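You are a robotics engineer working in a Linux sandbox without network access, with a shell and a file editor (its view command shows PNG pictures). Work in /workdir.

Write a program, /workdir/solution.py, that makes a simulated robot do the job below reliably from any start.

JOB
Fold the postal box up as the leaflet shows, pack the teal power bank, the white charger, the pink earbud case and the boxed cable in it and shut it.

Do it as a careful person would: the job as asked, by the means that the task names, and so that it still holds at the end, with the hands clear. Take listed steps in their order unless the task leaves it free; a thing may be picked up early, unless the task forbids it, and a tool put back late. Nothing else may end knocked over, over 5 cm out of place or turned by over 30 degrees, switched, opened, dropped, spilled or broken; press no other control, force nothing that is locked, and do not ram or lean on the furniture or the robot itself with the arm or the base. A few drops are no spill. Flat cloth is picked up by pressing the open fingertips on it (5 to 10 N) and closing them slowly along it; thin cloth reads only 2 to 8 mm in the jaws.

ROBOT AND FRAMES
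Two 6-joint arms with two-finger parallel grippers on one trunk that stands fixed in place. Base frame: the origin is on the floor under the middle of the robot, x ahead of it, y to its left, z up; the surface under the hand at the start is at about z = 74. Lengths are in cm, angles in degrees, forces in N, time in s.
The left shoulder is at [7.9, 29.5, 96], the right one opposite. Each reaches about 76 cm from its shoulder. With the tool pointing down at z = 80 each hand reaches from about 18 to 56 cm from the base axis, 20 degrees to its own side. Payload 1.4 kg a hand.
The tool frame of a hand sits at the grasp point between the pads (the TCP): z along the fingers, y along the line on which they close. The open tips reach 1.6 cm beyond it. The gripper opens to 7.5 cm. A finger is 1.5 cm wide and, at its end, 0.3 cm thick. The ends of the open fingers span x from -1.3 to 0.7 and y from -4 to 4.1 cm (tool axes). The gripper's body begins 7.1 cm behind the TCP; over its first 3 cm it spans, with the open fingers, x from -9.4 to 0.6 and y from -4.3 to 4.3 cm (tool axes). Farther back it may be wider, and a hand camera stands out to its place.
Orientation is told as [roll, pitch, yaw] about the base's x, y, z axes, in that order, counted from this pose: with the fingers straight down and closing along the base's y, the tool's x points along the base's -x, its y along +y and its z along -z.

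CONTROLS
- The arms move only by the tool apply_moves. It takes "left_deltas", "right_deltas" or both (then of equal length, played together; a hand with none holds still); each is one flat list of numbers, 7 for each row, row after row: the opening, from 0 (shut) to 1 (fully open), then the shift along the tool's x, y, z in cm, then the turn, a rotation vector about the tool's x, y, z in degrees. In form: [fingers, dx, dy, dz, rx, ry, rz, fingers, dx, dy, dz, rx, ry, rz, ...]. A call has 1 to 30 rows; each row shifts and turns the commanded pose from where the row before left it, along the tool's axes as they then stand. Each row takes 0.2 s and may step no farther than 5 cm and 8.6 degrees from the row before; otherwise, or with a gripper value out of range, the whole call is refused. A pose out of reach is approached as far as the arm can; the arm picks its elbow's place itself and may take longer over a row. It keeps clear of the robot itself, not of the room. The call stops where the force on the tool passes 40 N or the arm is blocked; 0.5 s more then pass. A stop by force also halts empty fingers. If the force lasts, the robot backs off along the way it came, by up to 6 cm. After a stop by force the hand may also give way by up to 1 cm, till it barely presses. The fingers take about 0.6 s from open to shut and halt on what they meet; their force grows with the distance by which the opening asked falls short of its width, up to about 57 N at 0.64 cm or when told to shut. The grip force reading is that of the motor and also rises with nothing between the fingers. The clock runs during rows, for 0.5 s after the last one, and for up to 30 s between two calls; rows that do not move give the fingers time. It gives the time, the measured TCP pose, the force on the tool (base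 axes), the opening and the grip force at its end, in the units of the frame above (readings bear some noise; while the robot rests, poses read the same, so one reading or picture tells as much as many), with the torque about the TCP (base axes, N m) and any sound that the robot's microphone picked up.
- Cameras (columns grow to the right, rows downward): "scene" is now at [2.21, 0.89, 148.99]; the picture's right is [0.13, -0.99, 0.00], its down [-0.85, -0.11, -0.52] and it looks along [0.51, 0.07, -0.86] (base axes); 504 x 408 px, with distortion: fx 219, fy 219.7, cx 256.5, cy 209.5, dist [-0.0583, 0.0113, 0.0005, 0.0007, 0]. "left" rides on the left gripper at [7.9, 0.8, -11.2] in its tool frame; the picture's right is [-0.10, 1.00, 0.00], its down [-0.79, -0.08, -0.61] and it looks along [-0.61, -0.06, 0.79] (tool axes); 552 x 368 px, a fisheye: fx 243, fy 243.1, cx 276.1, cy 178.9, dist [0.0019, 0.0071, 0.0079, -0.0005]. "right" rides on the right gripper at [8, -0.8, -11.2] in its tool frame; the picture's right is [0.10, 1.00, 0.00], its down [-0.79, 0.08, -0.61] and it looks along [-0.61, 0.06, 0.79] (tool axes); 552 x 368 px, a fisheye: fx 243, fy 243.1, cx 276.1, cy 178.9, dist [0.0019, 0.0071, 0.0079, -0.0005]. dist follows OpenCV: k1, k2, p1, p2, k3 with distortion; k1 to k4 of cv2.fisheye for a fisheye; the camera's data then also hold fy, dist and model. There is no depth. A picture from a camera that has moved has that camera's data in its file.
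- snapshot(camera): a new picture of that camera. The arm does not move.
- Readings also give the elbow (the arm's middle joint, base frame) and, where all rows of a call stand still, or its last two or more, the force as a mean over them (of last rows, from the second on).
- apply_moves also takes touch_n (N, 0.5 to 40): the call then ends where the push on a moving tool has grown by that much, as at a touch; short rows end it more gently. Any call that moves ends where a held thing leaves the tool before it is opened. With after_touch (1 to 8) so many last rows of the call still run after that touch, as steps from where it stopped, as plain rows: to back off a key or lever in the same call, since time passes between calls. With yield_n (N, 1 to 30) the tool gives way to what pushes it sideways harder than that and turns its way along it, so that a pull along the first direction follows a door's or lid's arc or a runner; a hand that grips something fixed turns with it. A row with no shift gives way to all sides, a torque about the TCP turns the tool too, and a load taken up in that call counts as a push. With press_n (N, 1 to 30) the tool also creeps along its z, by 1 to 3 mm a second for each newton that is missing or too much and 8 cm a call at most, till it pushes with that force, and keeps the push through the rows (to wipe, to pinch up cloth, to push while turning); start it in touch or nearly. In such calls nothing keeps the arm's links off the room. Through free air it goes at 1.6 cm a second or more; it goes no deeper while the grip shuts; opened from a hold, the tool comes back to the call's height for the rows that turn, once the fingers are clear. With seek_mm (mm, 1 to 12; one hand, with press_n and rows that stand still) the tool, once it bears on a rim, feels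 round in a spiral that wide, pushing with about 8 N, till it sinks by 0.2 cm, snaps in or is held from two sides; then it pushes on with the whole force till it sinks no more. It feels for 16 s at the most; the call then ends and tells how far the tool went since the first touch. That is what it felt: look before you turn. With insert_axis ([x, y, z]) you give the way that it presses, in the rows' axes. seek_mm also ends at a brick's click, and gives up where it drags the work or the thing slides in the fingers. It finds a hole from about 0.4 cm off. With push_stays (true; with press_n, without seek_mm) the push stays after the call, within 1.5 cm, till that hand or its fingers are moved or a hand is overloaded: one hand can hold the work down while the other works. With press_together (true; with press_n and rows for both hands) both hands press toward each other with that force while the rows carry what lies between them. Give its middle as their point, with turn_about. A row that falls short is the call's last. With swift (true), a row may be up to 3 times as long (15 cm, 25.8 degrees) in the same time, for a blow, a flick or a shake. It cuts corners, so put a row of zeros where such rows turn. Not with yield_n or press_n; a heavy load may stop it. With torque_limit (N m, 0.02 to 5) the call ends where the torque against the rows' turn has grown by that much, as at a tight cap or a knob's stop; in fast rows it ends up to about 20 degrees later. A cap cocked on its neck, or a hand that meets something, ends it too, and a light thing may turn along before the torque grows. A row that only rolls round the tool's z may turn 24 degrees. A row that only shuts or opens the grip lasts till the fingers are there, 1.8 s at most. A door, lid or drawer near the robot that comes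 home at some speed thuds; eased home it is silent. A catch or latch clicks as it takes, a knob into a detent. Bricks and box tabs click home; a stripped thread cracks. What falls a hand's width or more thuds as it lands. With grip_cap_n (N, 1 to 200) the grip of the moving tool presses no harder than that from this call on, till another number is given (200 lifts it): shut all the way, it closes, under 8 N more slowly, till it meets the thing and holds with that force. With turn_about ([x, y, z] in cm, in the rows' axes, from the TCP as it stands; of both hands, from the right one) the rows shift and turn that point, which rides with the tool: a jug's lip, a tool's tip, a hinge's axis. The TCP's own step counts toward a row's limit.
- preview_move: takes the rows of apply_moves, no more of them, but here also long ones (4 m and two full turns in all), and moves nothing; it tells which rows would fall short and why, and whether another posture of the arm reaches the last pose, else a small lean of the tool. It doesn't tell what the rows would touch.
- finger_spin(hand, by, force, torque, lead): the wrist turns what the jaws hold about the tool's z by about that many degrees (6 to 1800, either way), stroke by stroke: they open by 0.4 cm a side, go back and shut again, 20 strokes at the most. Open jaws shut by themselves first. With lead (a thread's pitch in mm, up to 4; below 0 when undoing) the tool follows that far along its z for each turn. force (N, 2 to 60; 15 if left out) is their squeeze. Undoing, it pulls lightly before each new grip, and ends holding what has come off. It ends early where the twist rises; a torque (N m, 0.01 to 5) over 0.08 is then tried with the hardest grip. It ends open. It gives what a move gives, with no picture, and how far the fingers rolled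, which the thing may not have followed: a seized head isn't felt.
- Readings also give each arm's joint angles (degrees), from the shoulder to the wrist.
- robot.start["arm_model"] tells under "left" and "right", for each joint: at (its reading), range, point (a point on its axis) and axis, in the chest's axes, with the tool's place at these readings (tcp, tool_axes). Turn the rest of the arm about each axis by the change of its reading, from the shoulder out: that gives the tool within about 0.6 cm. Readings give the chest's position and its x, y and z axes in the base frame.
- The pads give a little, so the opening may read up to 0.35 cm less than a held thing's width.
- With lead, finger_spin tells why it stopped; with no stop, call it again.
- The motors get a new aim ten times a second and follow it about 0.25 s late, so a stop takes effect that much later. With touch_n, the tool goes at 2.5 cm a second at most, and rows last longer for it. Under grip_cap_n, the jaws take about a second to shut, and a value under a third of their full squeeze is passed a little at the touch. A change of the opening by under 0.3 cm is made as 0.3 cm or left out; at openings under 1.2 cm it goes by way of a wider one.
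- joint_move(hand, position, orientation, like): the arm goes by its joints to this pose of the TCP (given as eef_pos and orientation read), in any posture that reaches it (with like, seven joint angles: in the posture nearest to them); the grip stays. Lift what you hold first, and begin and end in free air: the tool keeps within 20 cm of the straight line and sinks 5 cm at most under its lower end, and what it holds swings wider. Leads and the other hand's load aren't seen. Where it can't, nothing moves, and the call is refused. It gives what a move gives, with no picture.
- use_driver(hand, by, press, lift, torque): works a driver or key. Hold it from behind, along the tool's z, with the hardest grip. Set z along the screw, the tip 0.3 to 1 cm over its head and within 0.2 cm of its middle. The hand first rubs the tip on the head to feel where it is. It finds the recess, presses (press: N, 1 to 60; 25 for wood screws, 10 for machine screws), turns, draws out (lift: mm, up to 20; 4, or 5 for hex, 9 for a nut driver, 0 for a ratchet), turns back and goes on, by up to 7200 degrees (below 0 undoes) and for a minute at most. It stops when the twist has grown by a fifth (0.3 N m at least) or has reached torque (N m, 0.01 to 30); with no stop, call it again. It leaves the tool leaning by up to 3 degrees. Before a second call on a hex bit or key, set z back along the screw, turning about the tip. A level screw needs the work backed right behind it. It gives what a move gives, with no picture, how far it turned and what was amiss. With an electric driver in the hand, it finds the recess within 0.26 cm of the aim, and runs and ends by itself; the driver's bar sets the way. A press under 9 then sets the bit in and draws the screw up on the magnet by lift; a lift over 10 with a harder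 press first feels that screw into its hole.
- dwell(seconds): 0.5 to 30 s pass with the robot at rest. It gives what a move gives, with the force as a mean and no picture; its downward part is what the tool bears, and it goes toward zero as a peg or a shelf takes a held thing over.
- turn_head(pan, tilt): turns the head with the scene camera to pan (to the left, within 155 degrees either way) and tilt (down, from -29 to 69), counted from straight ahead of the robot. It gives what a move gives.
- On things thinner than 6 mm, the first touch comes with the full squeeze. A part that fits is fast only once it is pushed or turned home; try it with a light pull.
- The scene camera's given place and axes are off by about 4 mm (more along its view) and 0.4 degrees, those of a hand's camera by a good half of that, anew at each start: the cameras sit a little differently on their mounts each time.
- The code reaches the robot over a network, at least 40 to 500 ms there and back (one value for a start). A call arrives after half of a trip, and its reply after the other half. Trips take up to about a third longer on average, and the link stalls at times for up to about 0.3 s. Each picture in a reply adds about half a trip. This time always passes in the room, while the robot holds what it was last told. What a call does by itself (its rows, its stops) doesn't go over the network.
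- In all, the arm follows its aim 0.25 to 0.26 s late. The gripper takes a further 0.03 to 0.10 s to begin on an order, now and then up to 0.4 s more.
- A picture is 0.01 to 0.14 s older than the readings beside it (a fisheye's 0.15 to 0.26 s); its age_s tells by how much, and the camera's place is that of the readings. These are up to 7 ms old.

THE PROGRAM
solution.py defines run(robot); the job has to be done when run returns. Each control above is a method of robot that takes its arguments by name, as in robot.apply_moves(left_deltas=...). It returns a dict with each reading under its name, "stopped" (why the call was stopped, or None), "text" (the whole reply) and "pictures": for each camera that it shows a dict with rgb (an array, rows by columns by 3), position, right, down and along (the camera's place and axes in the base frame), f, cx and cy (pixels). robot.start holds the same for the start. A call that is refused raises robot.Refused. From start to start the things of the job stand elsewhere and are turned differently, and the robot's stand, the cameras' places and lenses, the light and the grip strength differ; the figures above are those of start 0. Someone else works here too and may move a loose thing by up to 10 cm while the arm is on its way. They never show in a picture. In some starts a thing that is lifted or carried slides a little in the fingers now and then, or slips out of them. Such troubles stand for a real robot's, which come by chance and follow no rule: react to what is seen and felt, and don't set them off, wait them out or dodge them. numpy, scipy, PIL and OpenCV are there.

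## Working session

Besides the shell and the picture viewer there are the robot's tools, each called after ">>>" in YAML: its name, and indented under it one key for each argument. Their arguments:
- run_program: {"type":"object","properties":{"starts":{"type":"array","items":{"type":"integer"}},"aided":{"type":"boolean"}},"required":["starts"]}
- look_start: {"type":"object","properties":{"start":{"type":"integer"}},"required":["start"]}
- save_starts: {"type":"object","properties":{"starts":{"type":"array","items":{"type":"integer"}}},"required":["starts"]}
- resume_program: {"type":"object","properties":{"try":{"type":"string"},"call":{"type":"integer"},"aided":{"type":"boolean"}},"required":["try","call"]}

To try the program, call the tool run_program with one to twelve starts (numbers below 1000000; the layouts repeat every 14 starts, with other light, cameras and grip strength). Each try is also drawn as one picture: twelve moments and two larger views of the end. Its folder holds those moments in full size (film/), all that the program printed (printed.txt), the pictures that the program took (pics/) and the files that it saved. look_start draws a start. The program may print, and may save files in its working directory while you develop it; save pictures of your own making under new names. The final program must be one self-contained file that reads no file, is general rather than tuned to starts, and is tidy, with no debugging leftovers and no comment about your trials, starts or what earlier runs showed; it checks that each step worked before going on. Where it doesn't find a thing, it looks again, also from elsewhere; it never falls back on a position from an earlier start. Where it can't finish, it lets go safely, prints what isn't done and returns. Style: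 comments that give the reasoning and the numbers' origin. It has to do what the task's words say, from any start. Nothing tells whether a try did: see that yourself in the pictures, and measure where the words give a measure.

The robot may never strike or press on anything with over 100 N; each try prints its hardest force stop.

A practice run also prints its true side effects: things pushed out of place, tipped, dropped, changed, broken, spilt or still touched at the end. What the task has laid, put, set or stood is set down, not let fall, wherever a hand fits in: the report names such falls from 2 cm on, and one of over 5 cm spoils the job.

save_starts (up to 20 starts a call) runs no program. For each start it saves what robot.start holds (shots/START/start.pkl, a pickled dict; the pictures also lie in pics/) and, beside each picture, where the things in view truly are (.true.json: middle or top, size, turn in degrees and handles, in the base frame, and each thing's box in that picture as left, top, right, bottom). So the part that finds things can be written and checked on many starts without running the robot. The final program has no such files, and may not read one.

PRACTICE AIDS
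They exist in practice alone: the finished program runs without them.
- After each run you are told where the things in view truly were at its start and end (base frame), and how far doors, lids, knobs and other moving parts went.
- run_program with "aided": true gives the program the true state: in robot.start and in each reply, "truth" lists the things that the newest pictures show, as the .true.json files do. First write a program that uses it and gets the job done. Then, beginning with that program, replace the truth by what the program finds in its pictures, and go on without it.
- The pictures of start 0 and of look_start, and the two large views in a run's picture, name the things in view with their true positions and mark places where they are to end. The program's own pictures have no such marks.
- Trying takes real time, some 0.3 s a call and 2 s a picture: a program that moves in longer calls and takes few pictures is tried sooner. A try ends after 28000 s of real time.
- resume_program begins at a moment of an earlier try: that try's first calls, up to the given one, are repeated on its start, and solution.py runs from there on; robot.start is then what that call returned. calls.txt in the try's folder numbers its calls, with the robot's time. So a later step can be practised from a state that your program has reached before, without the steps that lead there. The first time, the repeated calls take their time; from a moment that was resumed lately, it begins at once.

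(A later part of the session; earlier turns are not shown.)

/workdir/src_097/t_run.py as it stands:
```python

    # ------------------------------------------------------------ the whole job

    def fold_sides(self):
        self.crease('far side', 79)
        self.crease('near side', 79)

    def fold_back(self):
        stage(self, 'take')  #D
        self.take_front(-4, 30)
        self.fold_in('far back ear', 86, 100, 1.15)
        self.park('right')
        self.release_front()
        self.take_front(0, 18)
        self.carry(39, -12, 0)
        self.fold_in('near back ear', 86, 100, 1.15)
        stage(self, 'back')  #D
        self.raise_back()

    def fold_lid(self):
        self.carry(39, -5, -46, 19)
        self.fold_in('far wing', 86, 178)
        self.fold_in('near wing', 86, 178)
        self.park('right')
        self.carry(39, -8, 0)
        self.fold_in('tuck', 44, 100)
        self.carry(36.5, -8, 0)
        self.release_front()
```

```bash
cd /workdir; cat src/m_fold.py
```

```text
    # ------------------------------------------------------------ the front wall

    def finger(self, hand, blank, point, lean, opening, which=0, force=(0, 0, 0), pitch=0.):
        """A pose with the jaws along the box and the fingers leaning toward its front by `lean`,
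        such that a fingertip (`which`: -1 the back one, 1 the front one) is at a point of the box."""
        R = blank.axes() @ straddle(Y, 1, lean, -pitch)
        tip = blank.world(point)
        return (*pushing(hand, tip - R @ [0, which * opening / 2, TIP], R, tip, blank.axes() @ force), opening)

    def bring(self, x, y, yaw):
        stage(self, 'bring')  #D
        x, y = self.spot(x, y, yaw)
        self.inspect('near side')
        for _ in range(3):
            if np.hypot(x - self.blank.x, y - self.blank.y) < 1.5 and abs(yaw - self.blank.yaw) < 3:
                return
            self.place(x, y, yaw)
            self.inspect('near side')
            brief('p')  #D

    def fold_front_ears(self):
        """From about 50 degrees on, the rising front wall pushes an ear the rest of the way."""
        for end, spot in (('near', (5, 16.5)), ('far', (-5, 16.5))):
            name = end + ' front ear'
            stage(self, name)  #D
            for peak in (118, 126, 134, None):
                if self.blank.bent[name] >= 52:
                    break
                if peak is None:
                    raise Trouble(f'the {name} does not stay in')
                self.bring(41.5, -22, 6)
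                foot = self.hold('left', spot, -50)
                self.twist(name, peak, {end + ' side': 89})
                foot.rise(7)
                self.park('left')
                brief(f"{self.blank.bent[name]:.0f}/{tell(name)}")  #D

    def at_front(self, ahead, z, lean, opening, press=0, which=-1):
        """The left hand, leaning away from the box, with a fingertip `ahead` of the front wall's foot."""
        return self.finger('left', self.blank, [-2.5, FRONT + ahead, z], -lean, opening, which, (0, 0, -press), 7)

    def raise_front(self, grip):
        """The right hand lifts the blank so that the left jaws get round the inner wall. As a
        loose slot they keep the three panels in line while they swing them up."""
        def slot(angle, radius=7., opening=0.9):
            return self.at_front(radius * cos(angle), CARD / 2 + radius * sin(angle), 90 - angle, opening, which=0)

        self.arms.move({'right': [grip(self.blank, 4.5)]}, step=1.5)
        lag = self.arms.settle('left', *self.at_front(12.5, 2, 60, 5, which=1))
        p, R, _ = self.at_front(7.9, 1.3, 60, 5, which=1)
        self.arms.move({'left': [(p + lag, R, 5)]}, step=1)
        state(self, 'under')  #D
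        # while the sides lean outward, the ears' tips stand high enough for the wall to push them in
        self.arms.move({'right': [grip(self.blank, 0), grip(self.blank, -0.2, angle=72)]}, step=1.5)
        self.arms.move({'left': [slot(30)]}, still=3)
        state(self, 'held')  #D
        self.arms.move({'left': [slot(angle) for angle in range(40, 91, 10)]}, step=1, still=2)
        state(self, 'up')  #D
        self.arms.move({'right': [grip(self.blank, -0.2, angle=91)]}, step=1.5)
        self.arms.move({'left': [slot(angle) for angle in range(80, 49, -10)] + [slot(50, 9, 3), slot(50, 13, 3)]}, step=1.5)
        self.blank.bent['front wall'] = 46.

    def seat_tabs(self):
        """With the left jaws astride the rolled wall, bring its tabs into the floor's slots. A pinch
        carries them there; they drop in as the jaws let go while bearing down, and click under
        a push from above. Gives whether they did."""
        at = self.at_front
        self.arms.clicks = 0
        self.arms.move({'left': [at(-2.2, 1.2, 2, 2.4)]}, step=1, still=2)
        self.arms.move({'left': [at(-1.6, 1.4, 2, 1.8)]}, step=1, still=2)
        for opening in (0.5, 0.65, 0.3):
            self.arms.move({'left': [at(-0.35, 1.9, 2, opening, which=0), at(-0.35, 1, 2, opening, 16, 0)]}, step=0.3)
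            state(self, 'pinched')  #D
            self.arms.move({'left': [at(-0.35, 0.9, 2, 2.6, 10, 0)]}, still=2)
            self.arms.move({'left': [at(-0.35, 6.5, 2, 2.6, which=0)]}, step=2)
            state(self, 'let go')  #D
            if not self.arms.clicks:
                self.arms.move({'left': [at(-0.5, 6.5, 5, 0)]}, still=2)
                self.arms.move({'left': [at(-0.5, 4.9, 5, 0, 14), at(-0.5, 6.5, 5, 0)]}, step=0.5)
                state(self, 'press')  #D
            if self.arms.clicks:
                return True
            self.arms.move({'left': [at(-0.35, 6.5, 2, 2.6, which=0)]}, still=2)
            if self.arms.move({'left': [at(-0.35, 2, 2, 2.6, which=0)]}, step=1, touch_n=15):
                break       # the wall has sprung open
        return False

    def roll_front(self):
        """The left hand rolls the wall's inner half over the ears, pinches the two halves together
        and presses the tabs into the floor, while the right hand holds the near side upright."""
        at = self.at_front
        self.arms.travel('left', *at(7, 10, 30, SPAN), self.clearance())
        self.align()
        self.arms.move({'left': [at(13, 9, 55, 5)]})
        grip = self.take_side(lean=28, v=-3)
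        if self.blank.bent['front wall'] < 25:
            self.raise_front(grip)
        self.arms.move({'right': [grip(self.blank, -0.2, angle=91)]}, step=1.5)
        self.arms.move({'left': [at(9, 10, 40, SPAN)]})
        self.blank.bent['near side'] = 90.
        self.align({'front wall': 15, 'wall top': 4, 'inner wall': 4, 'near side': 5, 'near front ear': 7, 'far front ear': 7})
        state(self, 'looked')  #D
        bent = self.blank.bent
        if bent['front wall'] < 25:
            raise Trouble('the front wall has stayed down')
        self.arms.settle('left', *at(9, 6, 58, 4.3))
        if bent['wall top'] + bent['inner wall'] < 50:
            # one finger stands the wall up while the other leans on its top
            path = [at(8.8 * cos(a), 8.8 * sin(a), lean, 4.3) for a, lean in ((42, 58), (55, 53), (70, 48))] + [at(1.5, 9.1, 45, 4.3)]
            self.arms.move({'left': path}, step=1)
            self.arms.move({'left': [at(*point, 45, 4.3) for point in ((0, 9.2), (-1.5, 8.9), (-2.8, 8.1), (-3.5, 6.9), (-3.4, 5.9))]}, step=0.7)
        else:
            # rolled before, it is hooked already: stand it up between wide jaws, then close them on it
            self.arms.move({'left': [at(ahead, z, 45, SPAN, which=1) for ahead, z in ((10, 3), (5, 2.2), (0.3, 3.2))] + [at(-3.4, 5.9, 45, 4.3)]}, step=1)
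        state(self, 'hooked')  #D
        steps = ((-3, 5.2, 27, 3.8), (-3.1, 4.2, 15, 3.5), (-3.1, 3.2, 5, 3.5), (-3.1, 2, 2, 3.5), (-3.1, 1.2, 2, 3.5))
        for step in steps:
            self.arms.move({'left': [at(*step, 8)]}, step=1)
        state(self, 'down')  #D
        locked = self.seat_tabs()
        self.arms.move({'left': [at(6, 10, 35, SPAN)]})
        self.release_side(grip)
        bent.update(LOCKED if locked else {'front wall': 70., 'wall top': 60., 'inner wall': 70., 'near side': 82.})
        self.align({name: 4 if locked else 18 for name in ('front wall', 'wall top', 'inner wall')})
        brief('clicks', self.arms.clicks, f"{self.blank.bent['front wall']:.0f}/" + tell('front wall', 'wall top', 'inner wall'))  #D

    def fold_front(self):
        for _ in range(3):
            self.bring(40, -14, 1)
            stage(self, 'front')  #D
            self.roll_front()
            if self.blank.bent['front wall'] > 83 and self.blank.bent['wall top'] + self.blank.bent['inner wall'] > 165:
                self.blank.bent.update(LOCKED)
                return
            self.park('left')
        raise Trouble('the front wall does not lock')

    # ------------------------------------------------------------ carrying the box

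    def take_front(self, u, pitch):
        """The left hand pinches the rolled wall, to steady and to carry the box."""
        def at(z, opening):
            return self.finger('left', self.blank, [u, FRONT - 0.35, z], 0, opening, pitch=pitch)

        self.arms.travel('left', *self.at_front(7, 10, 30, SPAN))
        self.look('left')
        self.arms.move({'left': [at(7, 3.5)]})
        self.arms.move({'left': [at(2, 3.5)]}, step=1.5)
        self.arms.move({'left': [at(2, 0)]}, still=3)
        if not self.has_front():
            raise Trouble('the left hand has missed the front wall')
        p, R, _ = at(2, 0)
        self.taken, self.grip, self.held = (u, pitch), (self.blank.local(p), self.blank.axes().T @ R), self.blank

    def has_front(self):
        """Whether the left jaws hold the wall, which is three layers of card thick."""
        return 0.3 < self.arms.get('left', 'gripper_width') < 1.4

    def release_front(self):
        if self.held:
            if self.held.tilt:
                self.carry(self.held.x, self.held.y, self.held.yaw)
            self.blank = Blank(self.held.x, self.held.y, self.held.yaw, self.blank.bent)
            self.taken = self.held = None
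            self.arms.shift('left', 0, 3., still=2)
            self.arms.shift('left', 6 * Z, step=2)

    def carried(self, blank, rise=0.):
        """The pose in which the left hand, which has the front wall, holds the box as `blank`."""
        return blank.world(self.grip[0]) + rise * Z, blank.axes() @ self.grip[1], 0

    def carry(self, x, y, yaw, tilt=0.):
        """Move, turn and tip the box by its front wall."""
        goal = Blank(x, y, yaw, self.blank.bent, tilt)
        self.arms.move({'left': [self.carried(self.held, 0.4), self.carried(goal, 0.4), self.carried(goal)]}, step=1.5, angle=3, still=2)
        self.blank = self.held = goal

    def present(self, way, x, y, yaw, tilt=0.):
        """Have the left hand hold the box this `way`, at a place where the right one can work on it."""
        place = (*self.spot(x, y, yaw), yaw, tilt)
        if self.taken != way or not self.has_front():
            self.park('right')
            self.release_front()
            self.take_front(*way)
        away = np.abs(np.subtract(place, (self.held.x, self.held.y, self.held.yaw, self.held.tilt))).max()
        if away > 4:
            self.park('right')
        if away > 1:
            self.carry(*place)
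        if not self.has_front():
            raise Trouble('the box has slipped from the left hand')

    def fold_in(self, name, enough, peak, presented, gap=None):
        """Fold a flap till it stays at `enough` degrees: by twisting it to `peak` and, if it has
        a `gap`, by hemming it."""
        stage(self, name)  #D
        for _ in range(5):
            if self.blank.bent[name] >= enough:
                return
            self.present(*presented)
            if gap is None or self.blank.bent[name] < 36:
                self.twist(name, peak, {'back wall': 48, 'lid': 4} if 'wing' in name else None)
                peak += 10
            else:
                self.hem(name, gap)
                gap = max(gap - 0.35, 0)
            brief(f"{self.blank.bent[name]:.0f}/{tell(name)}")  #D
        if self.blank.bent[name] < enough:
            raise Trouble(f'the {name} does not stay in')

    # ------------------------------------------------------------ the back wall and the lid

    def behind(self, blank, angle, lean=45., opening=0., radius=18.):
        """The right hand with its front fingertip on a circle round the back wall's foot."""
        return self.finger('right', blank, [0, BACK - radius * cos(angle), radius * sin(angle)], lean, opening, 1, pitch=20)

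    def raise_back(self):
        """The left hand tips the box so that the lid rises off the table; the right one gets
        under it and pushes the back wall upright. The finger keeps its distance from the hinge,
        for it would catch in the tuck flap's crease and buckle the lid if it slid."""
        stage(self, 'back')  #D
        self.present(MIDDLE, 41, -12, 0)
        self.look_at_lid()
        blank, held = Blank(self.blank.x, self.blank.y, self.blank.yaw), self.held
        self.arms.travel('right', *self.behind(blank, 10, 55, radius=27.5), self.clearance())
        self.arms.move({'left': [self.carried(Blank(held.x, held.y, held.yaw, tilt=12))]}, angle=3, still=2)
        self.arms.move({'right': [self.behind(blank, 3, 55, radius=radius) for radius in (27.5, 22.5)]}, step=1.5)
        lidstate(self, 'under')  #D
        self.arms.move({'left': [self.carried(held)], 'right': [self.behind(blank, 15, 55, radius=22.7)]}, step=1.5, angle=3)
        arc = [self.behind(blank, angle, np.interp(angle, [45, 80], [55, 45]), radius=22.7) for angle in range(28, 109, 10)]
        self.arms.move({'right': arc}, step=2, still=2)
        lidstate(self, 'up')  #D
        self.arms.move({'right': arc[::-1] + [self.behind(blank, 25, 55, radius=26)]}, step=2.5)
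        self.blank.bent.update({'back wall': 35., 'lid': 7.})
        self.look_at_lid()
        brief(f"{self.blank.bent['back wall']:.0f},{self.blank.bent['lid']:.0f}/{tell('back wall', 'lid')}")  #D

    def look_at_lid(self):
        """Look at the open lid and the box from behind and above."""
        pose = self.finger('right', self.blank, [0, -22, self.clearance() + 2], 0, SPAN)
        self.arms.travel('right', *pose, self.clearance())
        self.look('right', {'back wall': 12, 'lid': 5})

    def slope(self):
        """How steeply the lid's end stands over the back wall's foot, seen from behind."""
        back, lid = self.blank.bent['back wall'], self.blank.bent['lid']
        return back + np.degrees(np.arctan2(16.3 * sin(lid), 4.8 + 16.3 * cos(lid)))

    def on_lid(self, slope, along=5.5, ahead=0., lean=45, push=0):
        """The right hand astride the lid's hinge, with its front fingertip on the lid."""
        point = [0, BACK + ahead + along * cos(slope) - 0.14 * sin(slope), HIGH + along * sin(slope) + 0.14]
        return self.finger('right', self.blank, point, lean, SPAN, 1, (0, 0, -push), np.interp(slope, [30, 70], [0, 20]))

    def swing_lid(self):
        """The right hand swings the lid over, against the left one as a stop. It ends with one
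        finger on the lid and the other behind the back wall, so that the box can't slide."""
        blank = self.blank
        self.arms.travel('left', *self.finger('left', blank, [0, 12, 9], -35, SPAN))
        self.align()
        self.arms.move({'left': [self.finger('left', blank, point, -55, 0) for point in ([0, 12, 5], [0, 9.4, 3])]}, step=2)
        low = np.clip(self.slope() - 20, 5, 60)
        self.arms.travel('right', *self.behind(blank, low, 55, radius=27), self.clearance())
        self.arms.move({'right': [self.behind(blank, a, np.interp(a, [30, 60], [55, 45]), SPAN * (a > 50)) for a in np.linspace(low, 100, 9)]}, step=2)
        lidstate(self, 'over')  #D
        self.arms.move({'right': [self.on_lid(72, 12), self.on_lid(72), self.on_lid(55), self.on_lid(40)]}, step=1.5)
        self.arms.move({'left': [self.finger('left', blank, point, lean, 0) for point, lean in (([0, 13, 4], -55), ([0, 13, 11], -40))]}, step=2)

    def tuck_in(self):
        """While the right hand lowers the lid, the left one bends the tuck flap in behind the
        front wall. Gives whether it is there."""
        def guide(v, z, lag=0., opening=0.):
            p, R, _ = self.finger('left', self.blank, [0, v, z], -35, 0)
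            return p + lag, R, opening

        sag = self.arms.settle('right', *self.on_lid(25, ahead=0.3))
        self.arms.move({'left': [guide(14, 11, opening=SPAN)]}, step=2.5)
        self.blank.bent.update({'back wall': 90., 'lid': 64., 'tuck': 55.})
        self.align({'back wall': 3, 'lid': 8, 'tuck': 14})
        lidstate(self, 'low')  #D
        if abs(self.blank.bent['back wall'] + self.blank.bent['lid'] - 155) > 14:
            raise Trouble('the lid does not come down')
        self.arms.move({'left': [guide(13, 12)]}, still=2)
        lag = self.arms.settle('left', *guide(10.5, 12))
        self.arms.move({'left': [guide(9, 10.2, lag), guide(7.5, 9, lag)]}, step=0.5)
        lag = self.arms.settle('left', *guide(6.2, 8.5), lag)
        lidstate(self, 'bent')  #D
        for slope, v, z in ((19, 6.4, 7.7), (13, 6.7, 6.6), (8, 6.9, 5.8)):
            p, R, opening = self.on_lid(slope, ahead=0.3, lean=min(45, 37 + slope / 2))
            self.arms.move({'left': [guide(v, z, lag)], 'right': [(p + sag, R, opening)]}, step=0.4)
            lidstate(self, slope)  #D
        # the lid comes to rest on the left finger, and follows it down as it slides out
        self.arms.settle('right', *self.on_lid(1, lean=37), sag)
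        lidstate(self, 'on finger')  #D
        self.arms.move({'left': [guide(7.7, 5.7, lag), guide(9.5, 6.2, lag)]}, step=0.4)
        self.arms.move({'left': [guide(14, 9), guide(16, 9, opening=SPAN)]}, step=2)
        self.blank.bent.update({'lid': 85., 'tuck': 80.})
        self.align({'lid': 8, 'tuck': 25})
        lidstate(self, 'left off')  #D
        # inside it stands at about 90 degrees; on the wall or outside, at 66 or less
        return self.blank.bent['tuck'] > 76

    def press_lid(self):
        """Press the lid home, take the hand away, and give how far the lid then stands open."""
        self.arms.move({'right': [self.on_lid(2, lean=35), self.on_lid(-2, lean=30, push=15)]}, step=0.4, still=3)
        lidstate(self, 'pressed')  #D
        self.arms.move({'right': [self.on_lid(2, lean=30), self.on_lid(20, lean=30), self.on_lid(70, 9, -3, 30)]}, step=1)
        self.blank.bent.update({'back wall': 88., 'lid': 88., 'tuck': 85.})
        self.look('left', {'back wall': 4, 'lid': 14, 'tuck': 25})
        lidstate(self, 'off')  #D
        return 180 - self.blank.bent['back wall'] - self.blank.bent['lid']

    def shut(self):
        stage(self, 'shut')  #D
        self.park('left')
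        self.look_at_lid()
        if self.slope() < 20:
            self.raise_back()
            self.set_down()
            self.look_at_lid()
        self.swing_lid()
        if not any(self.tuck_in() for _ in range(3)):
            self.arms.move({'right': [self.on_lid(40), self.on_lid(70, 9, -3, 30)]}, step=1.5)
            self.blank.bent.update(SPRUNG)
            raise Trouble('the tuck flap does not go in')
        for _ in range(3):
            ajar = self.press_lid()
            brief(f"ajar {ajar:.0f},{self.blank.bent['tuck']:.0f}/{tell('back wall', 'lid', 'tuck')}")  #D
            if ajar > 14:
                self.blank.bent.update(SPRUNG)
                break
            if ajar < 3:
                return
            self.arms.move({'right': [self.on_lid(20, lean=30), self.on_lid(ajar + 2, lean=35)]}, step=1)
        raise Trouble('the lid does not stay shut')
```

```bash
cd /workdir; cat src/d_crease.py src/t_run.py
```

```text
# ---------------------------------------------------------------- creasing
# Card springs back by about half, so a flap that has to stand upright is first folded nearly
# flat. One hand does that: its inner finger holds the card down behind the crease, its outer
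# finger takes the flap's edge, and the hand rolls inward while the jaws close.

NOTCH = 0.31            # the smallest change of the opening that the gripper makes


def springs_back_to(peak):
    """Where a crease comes to rest after a bend to `peak` degrees (measured on this card)."""
    return max(0., 0.64 * (peak - 17))


def straddle(out, side, roll, lean=0.):
    """Tool axes with the jaws across a crease whose flap points along `out`: rolled inward
    about the crease by `roll`, leaning along it by `lean`; `side` picks the outer finger."""
    y = side * out
    return turn(np.cross(out, Z) * roll) @ turn(out * lean) @ np.c_[np.cross(Z, y), y, -Z]


def corner(radius, angle, inset, roll):
    """A point of the flap's outer face from the inner fingertip: along the jaws, and up the fingers."""
    x = radius * cos(angle) + CARD / 2 * sin(angle) + inset
    z = radius * sin(angle) - CARD / 2 * (1 + cos(angle))
    return x * cos(roll) + z * sin(roll), z * cos(roll) - x * sin(roll)


class Foothold:
    """A hand whose inner fingertip is pressed on one spot of the card and stays there, while
    the hand rolls, spins and closes about it."""

    def __init__(self, arms, hand, blank, spot, out, side, opening, roll=0., lean=0.):
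        self.arms, self.hand, self.blank, self.side = arms, hand, blank, side
        self.spot, self.out, self.opening, self.roll, self.lean = np.array([*spot[:2], CARD]), out, opening, roll, lean
        self.depth, self.push, self.borne = 0., 0., 1.      # borne: the inner finger's share of the push

    def pose(self, lift=0., push=0.):
        R = self.blank.axes() @ straddle(self.out, self.side, self.roll, self.lean)
        # a rolled finger stands on its back edge, 0.3 cm behind the pad
        heel = self.blank.world(self.spot - 0.28 * self.out + lift * Z)
        p = heel - R @ [0, -self.side * (self.opening / 2 + 0.28), TIP] + 0.75 * abs(sin(self.lean)) * Z
        load = heel + R[:, 1] * self.side * self.opening * (1 - self.borne)
        return (*pushing(self.hand, p, R, load, -Z * push), self.opening)

    def felt(self):
        return self.arms.get(self.hand, 'ft_force')[2]

    def bear(self, push):
        """Go to the present pose, pushing down with `push`. Gives the squeeze."""
        # the arm yields upward by 1 cm for about 45 N
        self.depth += np.clip((self.push - self.felt()) / 45, -0.3, 0.3) if self.push else 0.
        self.push = push
        stopped = self.arms.move({self.hand: [self.pose(-self.depth, push)]})
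        note(self)  #D
        if stopped:
            raise Trouble('the hand was stopped')
        return self.squeeze()

    def squeeze(self):
        """The outer pad's force. The jaws give 1 cm for 62 N, and on a rolled hand half of
        what the inner finger bears along them helps to close them."""
        give = self.arms.get(self.hand, 'gripper_width') - self.arms.opening[self.hand]
        grip = self.arms.get(self.hand, 'grip_force')
        return (grip if grip > 1 else min(62 * give, 0.)) + self.felt() * sin(max(self.roll, 0)) / 2

    def land(self, push, over):
        self.arms.travel(self.hand, *self.arms.raised(self.hand, *self.pose()[:2], over), self.opening, over)
        self.arms.move({self.hand: [self.pose(1.)]}, step=1.5)
        self.arms.move({self.hand: [self.pose(), self.pose(0, 0.7 * push)]}, step=0.3)
        self.push = push
        for _ in range(7):
            if abs(self.felt() - push) < 3:
                break
            self.bear(push)
        NOTE[1:] = [f'z{self.depth:.1f}']  #D

    def level(self):
        """Roll till both fingertips bear, as the torque about the TCP tells."""
        stride, last = 1.2, 0
        for _ in range(7):
            push, twist = (self.blank.axes().T @ self.arms.get(self.hand, k) for k in ('ft_force', 'ft_torque'))
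            share = 0.5 - (100 * twist @ np.cross(self.out, Z) - TIP * push @ self.out) / (max(push[2], 5) * self.opening)
            if 0.25 < share < 0.8:
                break
            way = 1 if share < 0.5 else -1
            stride /= 2 if way == -last or 0.1 < share < 0.9 else 1
            self.roll, last = self.roll + way * stride, way
            self.depth += np.radians(way * stride) * self.opening / 2
            self.bear(self.push)
            NOTE[-1] = f'({self.roll:.1f})'  #D

    def most_roll(self):
        """How far the wrist can roll here, with some degrees to spare."""
        now, best = self.roll, 20
        for self.roll in range(22, 58, 2):
            if min(self.arms.ease(self.hand, *self.pose(0.3, push)) for push in (0, 24)) < 3:
                break
            best = self.roll
        self.roll = now
        return best

    def rise(self, over):
        self.arms.move({self.hand: [self.pose(0.3), (*self.arms.raised(self.hand, *self.pose()[:2], over), None)]}, step=2.5)

    def leave(self, path, over):
        """Let go by way of `path`, open the jaws, and roll back while rising."""
        self.roll = min(self.roll, self.most_roll() - 6)
        # the jaws answer sooner than the arm: opened under load they would dig into the table
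        path = path + [self.pose(0.2 - self.depth)]
        self.opening = SPAN
        path += [self.pose(0.3 + sin(max(self.roll, 0)) / 2)]
        self.roll = min(self.roll, 5.)
        self.arms.move({self.hand: path + [(*self.arms.raised(self.hand, *self.pose()[:2], over), SPAN)]}, step=2.5)


def lift_flap(foot, length, angle, inset):
    """Raise a flap by its edge, to about upright at best. Gives its angle and the inset.

    Up to about 40 degrees from the pad the edge sticks to it, so it is carried by rolling;
    beyond that it slides up the pad as the jaws close, with next to no grip force."""
    most, reach = foot.most_roll(), corner(length, angle, 0, 0)[0]
    # A closing step that makes the inner finger skid shakes the edge down a little. While the
    # edge is at the very tip, the stroke must get by on one hard squeeze.
    low = length * sin(angle) < 0.7
    foot.bear(7)
    foot.opening = min(foot.opening - NOTCH, reach + inset - 0.05)
    foot.bear(7)
    squeeze = foot.bear(17 if low else 24)
    for _ in range(4 if angle < 36 else 0):
        if squeeze > (9 if low else 3.5):
            break
        foot.opening -= NOTCH
        squeeze = foot.bear(foot.push)
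    if angle < 36:
        inset = foot.arms.get(foot.hand, 'gripper_width') - reach
    on_pad, foot.borne, angles = corner(length, angle, inset, foot.roll)[1], 1., np.arange(0., 100.)
    slack = 0.
    while angle < (84 if foot.roll < 20 else 78) and foot.opening > 3:
        # far rolled, friction in the jaws hides the squeeze: go by how the span has shrunk
        closing = squeeze < (7 if low else 4.5) if foot.roll < 20 or low else slack > 0.12
        if closing and low or foot.roll >= most:
            break
        if closing:
            foot.opening -= NOTCH
            foot.roll = min(most, foot.roll + (2.5 if angle - foot.roll < 45 and foot.roll > 1 else 0))
        else:
            foot.roll = min(most, foot.roll + (6 if squeeze > 10 else 3.5))
        squeeze, width = foot.bear(24), foot.arms.get(foot.hand, 'gripper_width')
        if closing and squeeze < 4.5 and angle - foot.roll > 33:
            angle = max(angle, angles[corner(length, angles, inset, foot.roll)[0] > width].max(initial=0))
            on_pad = corner(length, angle, inset, foot.roll)[1]
        else:
            height = on_pad * cos(foot.roll) + width * sin(foot.roll) + 0.2
            angle = max(angle, np.degrees(np.arcsin(min(height / length, 0.997))))
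            if closing or foot.roll < 20:
                inset = min(inset, (width - corner(length, angle, 0, foot.roll)[0]) / cos(foot.roll))
        slack = width - corner(length, angle, inset, foot.roll)[0]
        NOTE[-1] += f'~{angle:.0f};'  #D
    return angle, inset


def fold_over(foot, length, angle, inset, peak):
    """Push a raised flap over: first the outer pad bears on its edge, then the fingertip on its
    face, at about 0.6 of its length. Gives the angle reached and the way back."""
    most, back = min(foot.most_roll(), 42), []
    for aim in np.arange(angle + 1, peak + 1):
        x, z = corner(0.62 * length, max(aim, 115), inset, 0)
        roll = min(most, np.degrees(np.arctan2(z, x)), max(foot.roll, aim - 68), foot.roll + 8)
        if aim - roll < 90:
            width = corner(length, aim, inset, roll)[0]
        elif aim > 160:
            width = np.hypot(x, z)
        else:
            width = (inset * sin(aim) + CARD / 2 * (1 + cos(aim))) / sin(aim - roll)
        if aim - roll > 90 and corner(length, aim, inset, roll)[0] < 0.6:
            break       # the edge would meet the inner finger
        if width < foot.opening - NOTCH or abs(roll - foot.roll) > 6 and aim > 120 or aim + 1 > peak:
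            foot.roll, foot.opening = roll, width if width < foot.opening - NOTCH else foot.opening
            foot.borne = np.interp(aim, [110, 175], [1, 0.5])
            if foot.bear(22) > 22:
                break
            angle = aim
            back.insert(0, (aim, foot.pose(-foot.depth, 10), foot.roll))
            NOTE[-1] += f'~{angle:.0f};'  #D
    back = [step for step in back if step[0] > 110][1::2]
    if back:
        foot.roll, foot.opening = back[-1][2], back[-1][1][2]
    return angle, [step[1] for step in back]


# The side walls: the point of the crease where the hand works, and which finger is the outer
# one. Their creases go no further than about 138 degrees.
SIDES = {'near side': ((-9.15, -4), 1), 'far side': ((9.15, -4), -1)}
WALL, SIDE_PEAK = 4.85, 142

# Flaps that are pinched by their faces: where the fingertips go, the way the fingers point at
# no lean, and the flap's length. Then the grips to choose from: whether the fingers' widening
# side faces away from the crease (1) or toward it (-1), and their lean toward the crease.
PINCHES = {'tuck': ((0, -31.7), (1, 0), 4.1, [(wide, lean) for wide in (1, -1) for lean in range(50, 131, 20)])}
for _end, _s in (('near', -1), ('far', 1)):
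    for _which, _v in (('front', 1), ('back', -1)):
        PINCHES[f'{_end} {_which} ear'] = ((_s * 12.05, _v * 12.6), (-_s, 0), 5.9,
                                           [(1, -20), (1, -10), (1, 0), (1, 10), (-1, 0), (-1, 10), (-1, 20)])
    PINCHES[_end + ' wing'] = ((_s * 11.5, -26.2), (0, 1), 3.96, [(1, 10), (1, 18), (1, 26), (1, 34)])

# the angles that the locked front wall gives to itself and its neighbours
LOCKED = {'front wall': 90., 'wall top': 80., 'inner wall': 100., 'near side': 90., 'far side': 90., 'near front ear': 90., 'far front ear': 90.}
# and those to which the lid springs back if its tuck flap doesn't hold it
SPRUNG = {'back wall': 52., 'lid': 50., 'tuck': 58.}

# Where along the front wall the left hand takes the box, and its pitch. The second way leaves
# room for the right hand at the far back ear.
MIDDLE, ASIDE = (0, 18), (-4, 30)

HOVER = 5.3             # fingertips this high over their grip pass over the things and the walls
SQUEEZE = 28            # N; holds the power bank tenfold and doesn't crush the cable's carton

    # ------------------------------------------------------------ the whole job

    def fold_sides(self):
        for name in ('near side', 'far side'):
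            if self.blank.bent[name] < 72:
                self.crease(name)

    def fold_back_ears(self):
        """An ear under 83 degrees would jam the rising back wall."""
        self.fold_in('far back ear', 84, 100, (ASIDE, 41, -13, -2), gap=1.15)
        self.fold_in('near back ear', 84, 100, (MIDDLE, 41, -12, 0), gap=1.15)

    def fold_back(self):
        for _ in range(3):
            self.raise_back()
            if self.slope() > 25:
                return
        raise Trouble('the back wall does not stay up')

    def fold_lid_flaps(self):
        """The wings are creased nearly square, to slide in beside the walls. The tuck flap is
        creased only halfway, because its spring is all that keeps the lid shut."""
        for name in ('far wing', 'near wing'):
            self.fold_in(name, 77, 178, (MIDDLE, 39, -5, -46, 19))
        self.fold_in('tuck', 38, 100, (MIDDLE, 39, -8, 0))

    def set_down(self):
        """Leave the box where the left hand reaches all of its floor."""
        away = np.subtract(self.spot(39, -6, 0), (self.blank.x, self.blank.y))
        if self.held or abs(away).max() > 2 or abs(self.blank.yaw) > 8:
            self.present(MIDDLE, 39, -6, 0)
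            self.release_front()

    def let_go(self):
        """Set down what the hands hold, and take them away."""
        if self.arms.opening['right'] < 3:
            self.arms.shift('right', 0, 3.5, still=3)
        self.arms.shift('right', 4 * Z, step=1.5)
        self.park('right')
        self.release_front()
        self.arms.shift('left', 3 * Z, step=1.5, grip_cap_n=200)
        self.park('left')


def run(robot):
    """Work through the leaflet. After a setback the hands let go, the box is found afresh and
    the step is taken up again from what is then seen."""
    job = Job(robot)
    steps = [(job.fold_sides, 'the sides are not folded up'), (job.fold_front_ears, 'the front ears are not turned in'),
             (job.fold_front, 'the front wall is not locked'), (job.fold_back_ears, 'the back ears are not turned in'),
             (job.fold_back, 'the back wall is not raised'), (job.fold_lid_flaps, "the lid's flaps are not folded"),
             (job.pack, 'the things are not all packed'), (job.shut, 'the lid is not shut')]
    job, steps = devsteps(robot, job, steps)  #D
    for _ in range(6):
        try:
            if not DEV.pop('skip survey', 0):  #D
                job.survey()  #U
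            while steps:
                steps[0][0]()
                steps.pop(0)
            job.park('left', 'right')
            finale(job)  #D
            print('The box is folded, packed and shut.')
            return
        except (Trouble, robot.Refused) as trouble:
            print('Setback:', trouble)
            setback(job, trouble)  #D
            job.let_go()
    print('Not done:', '; '.join(undone for _, undone in steps))
```

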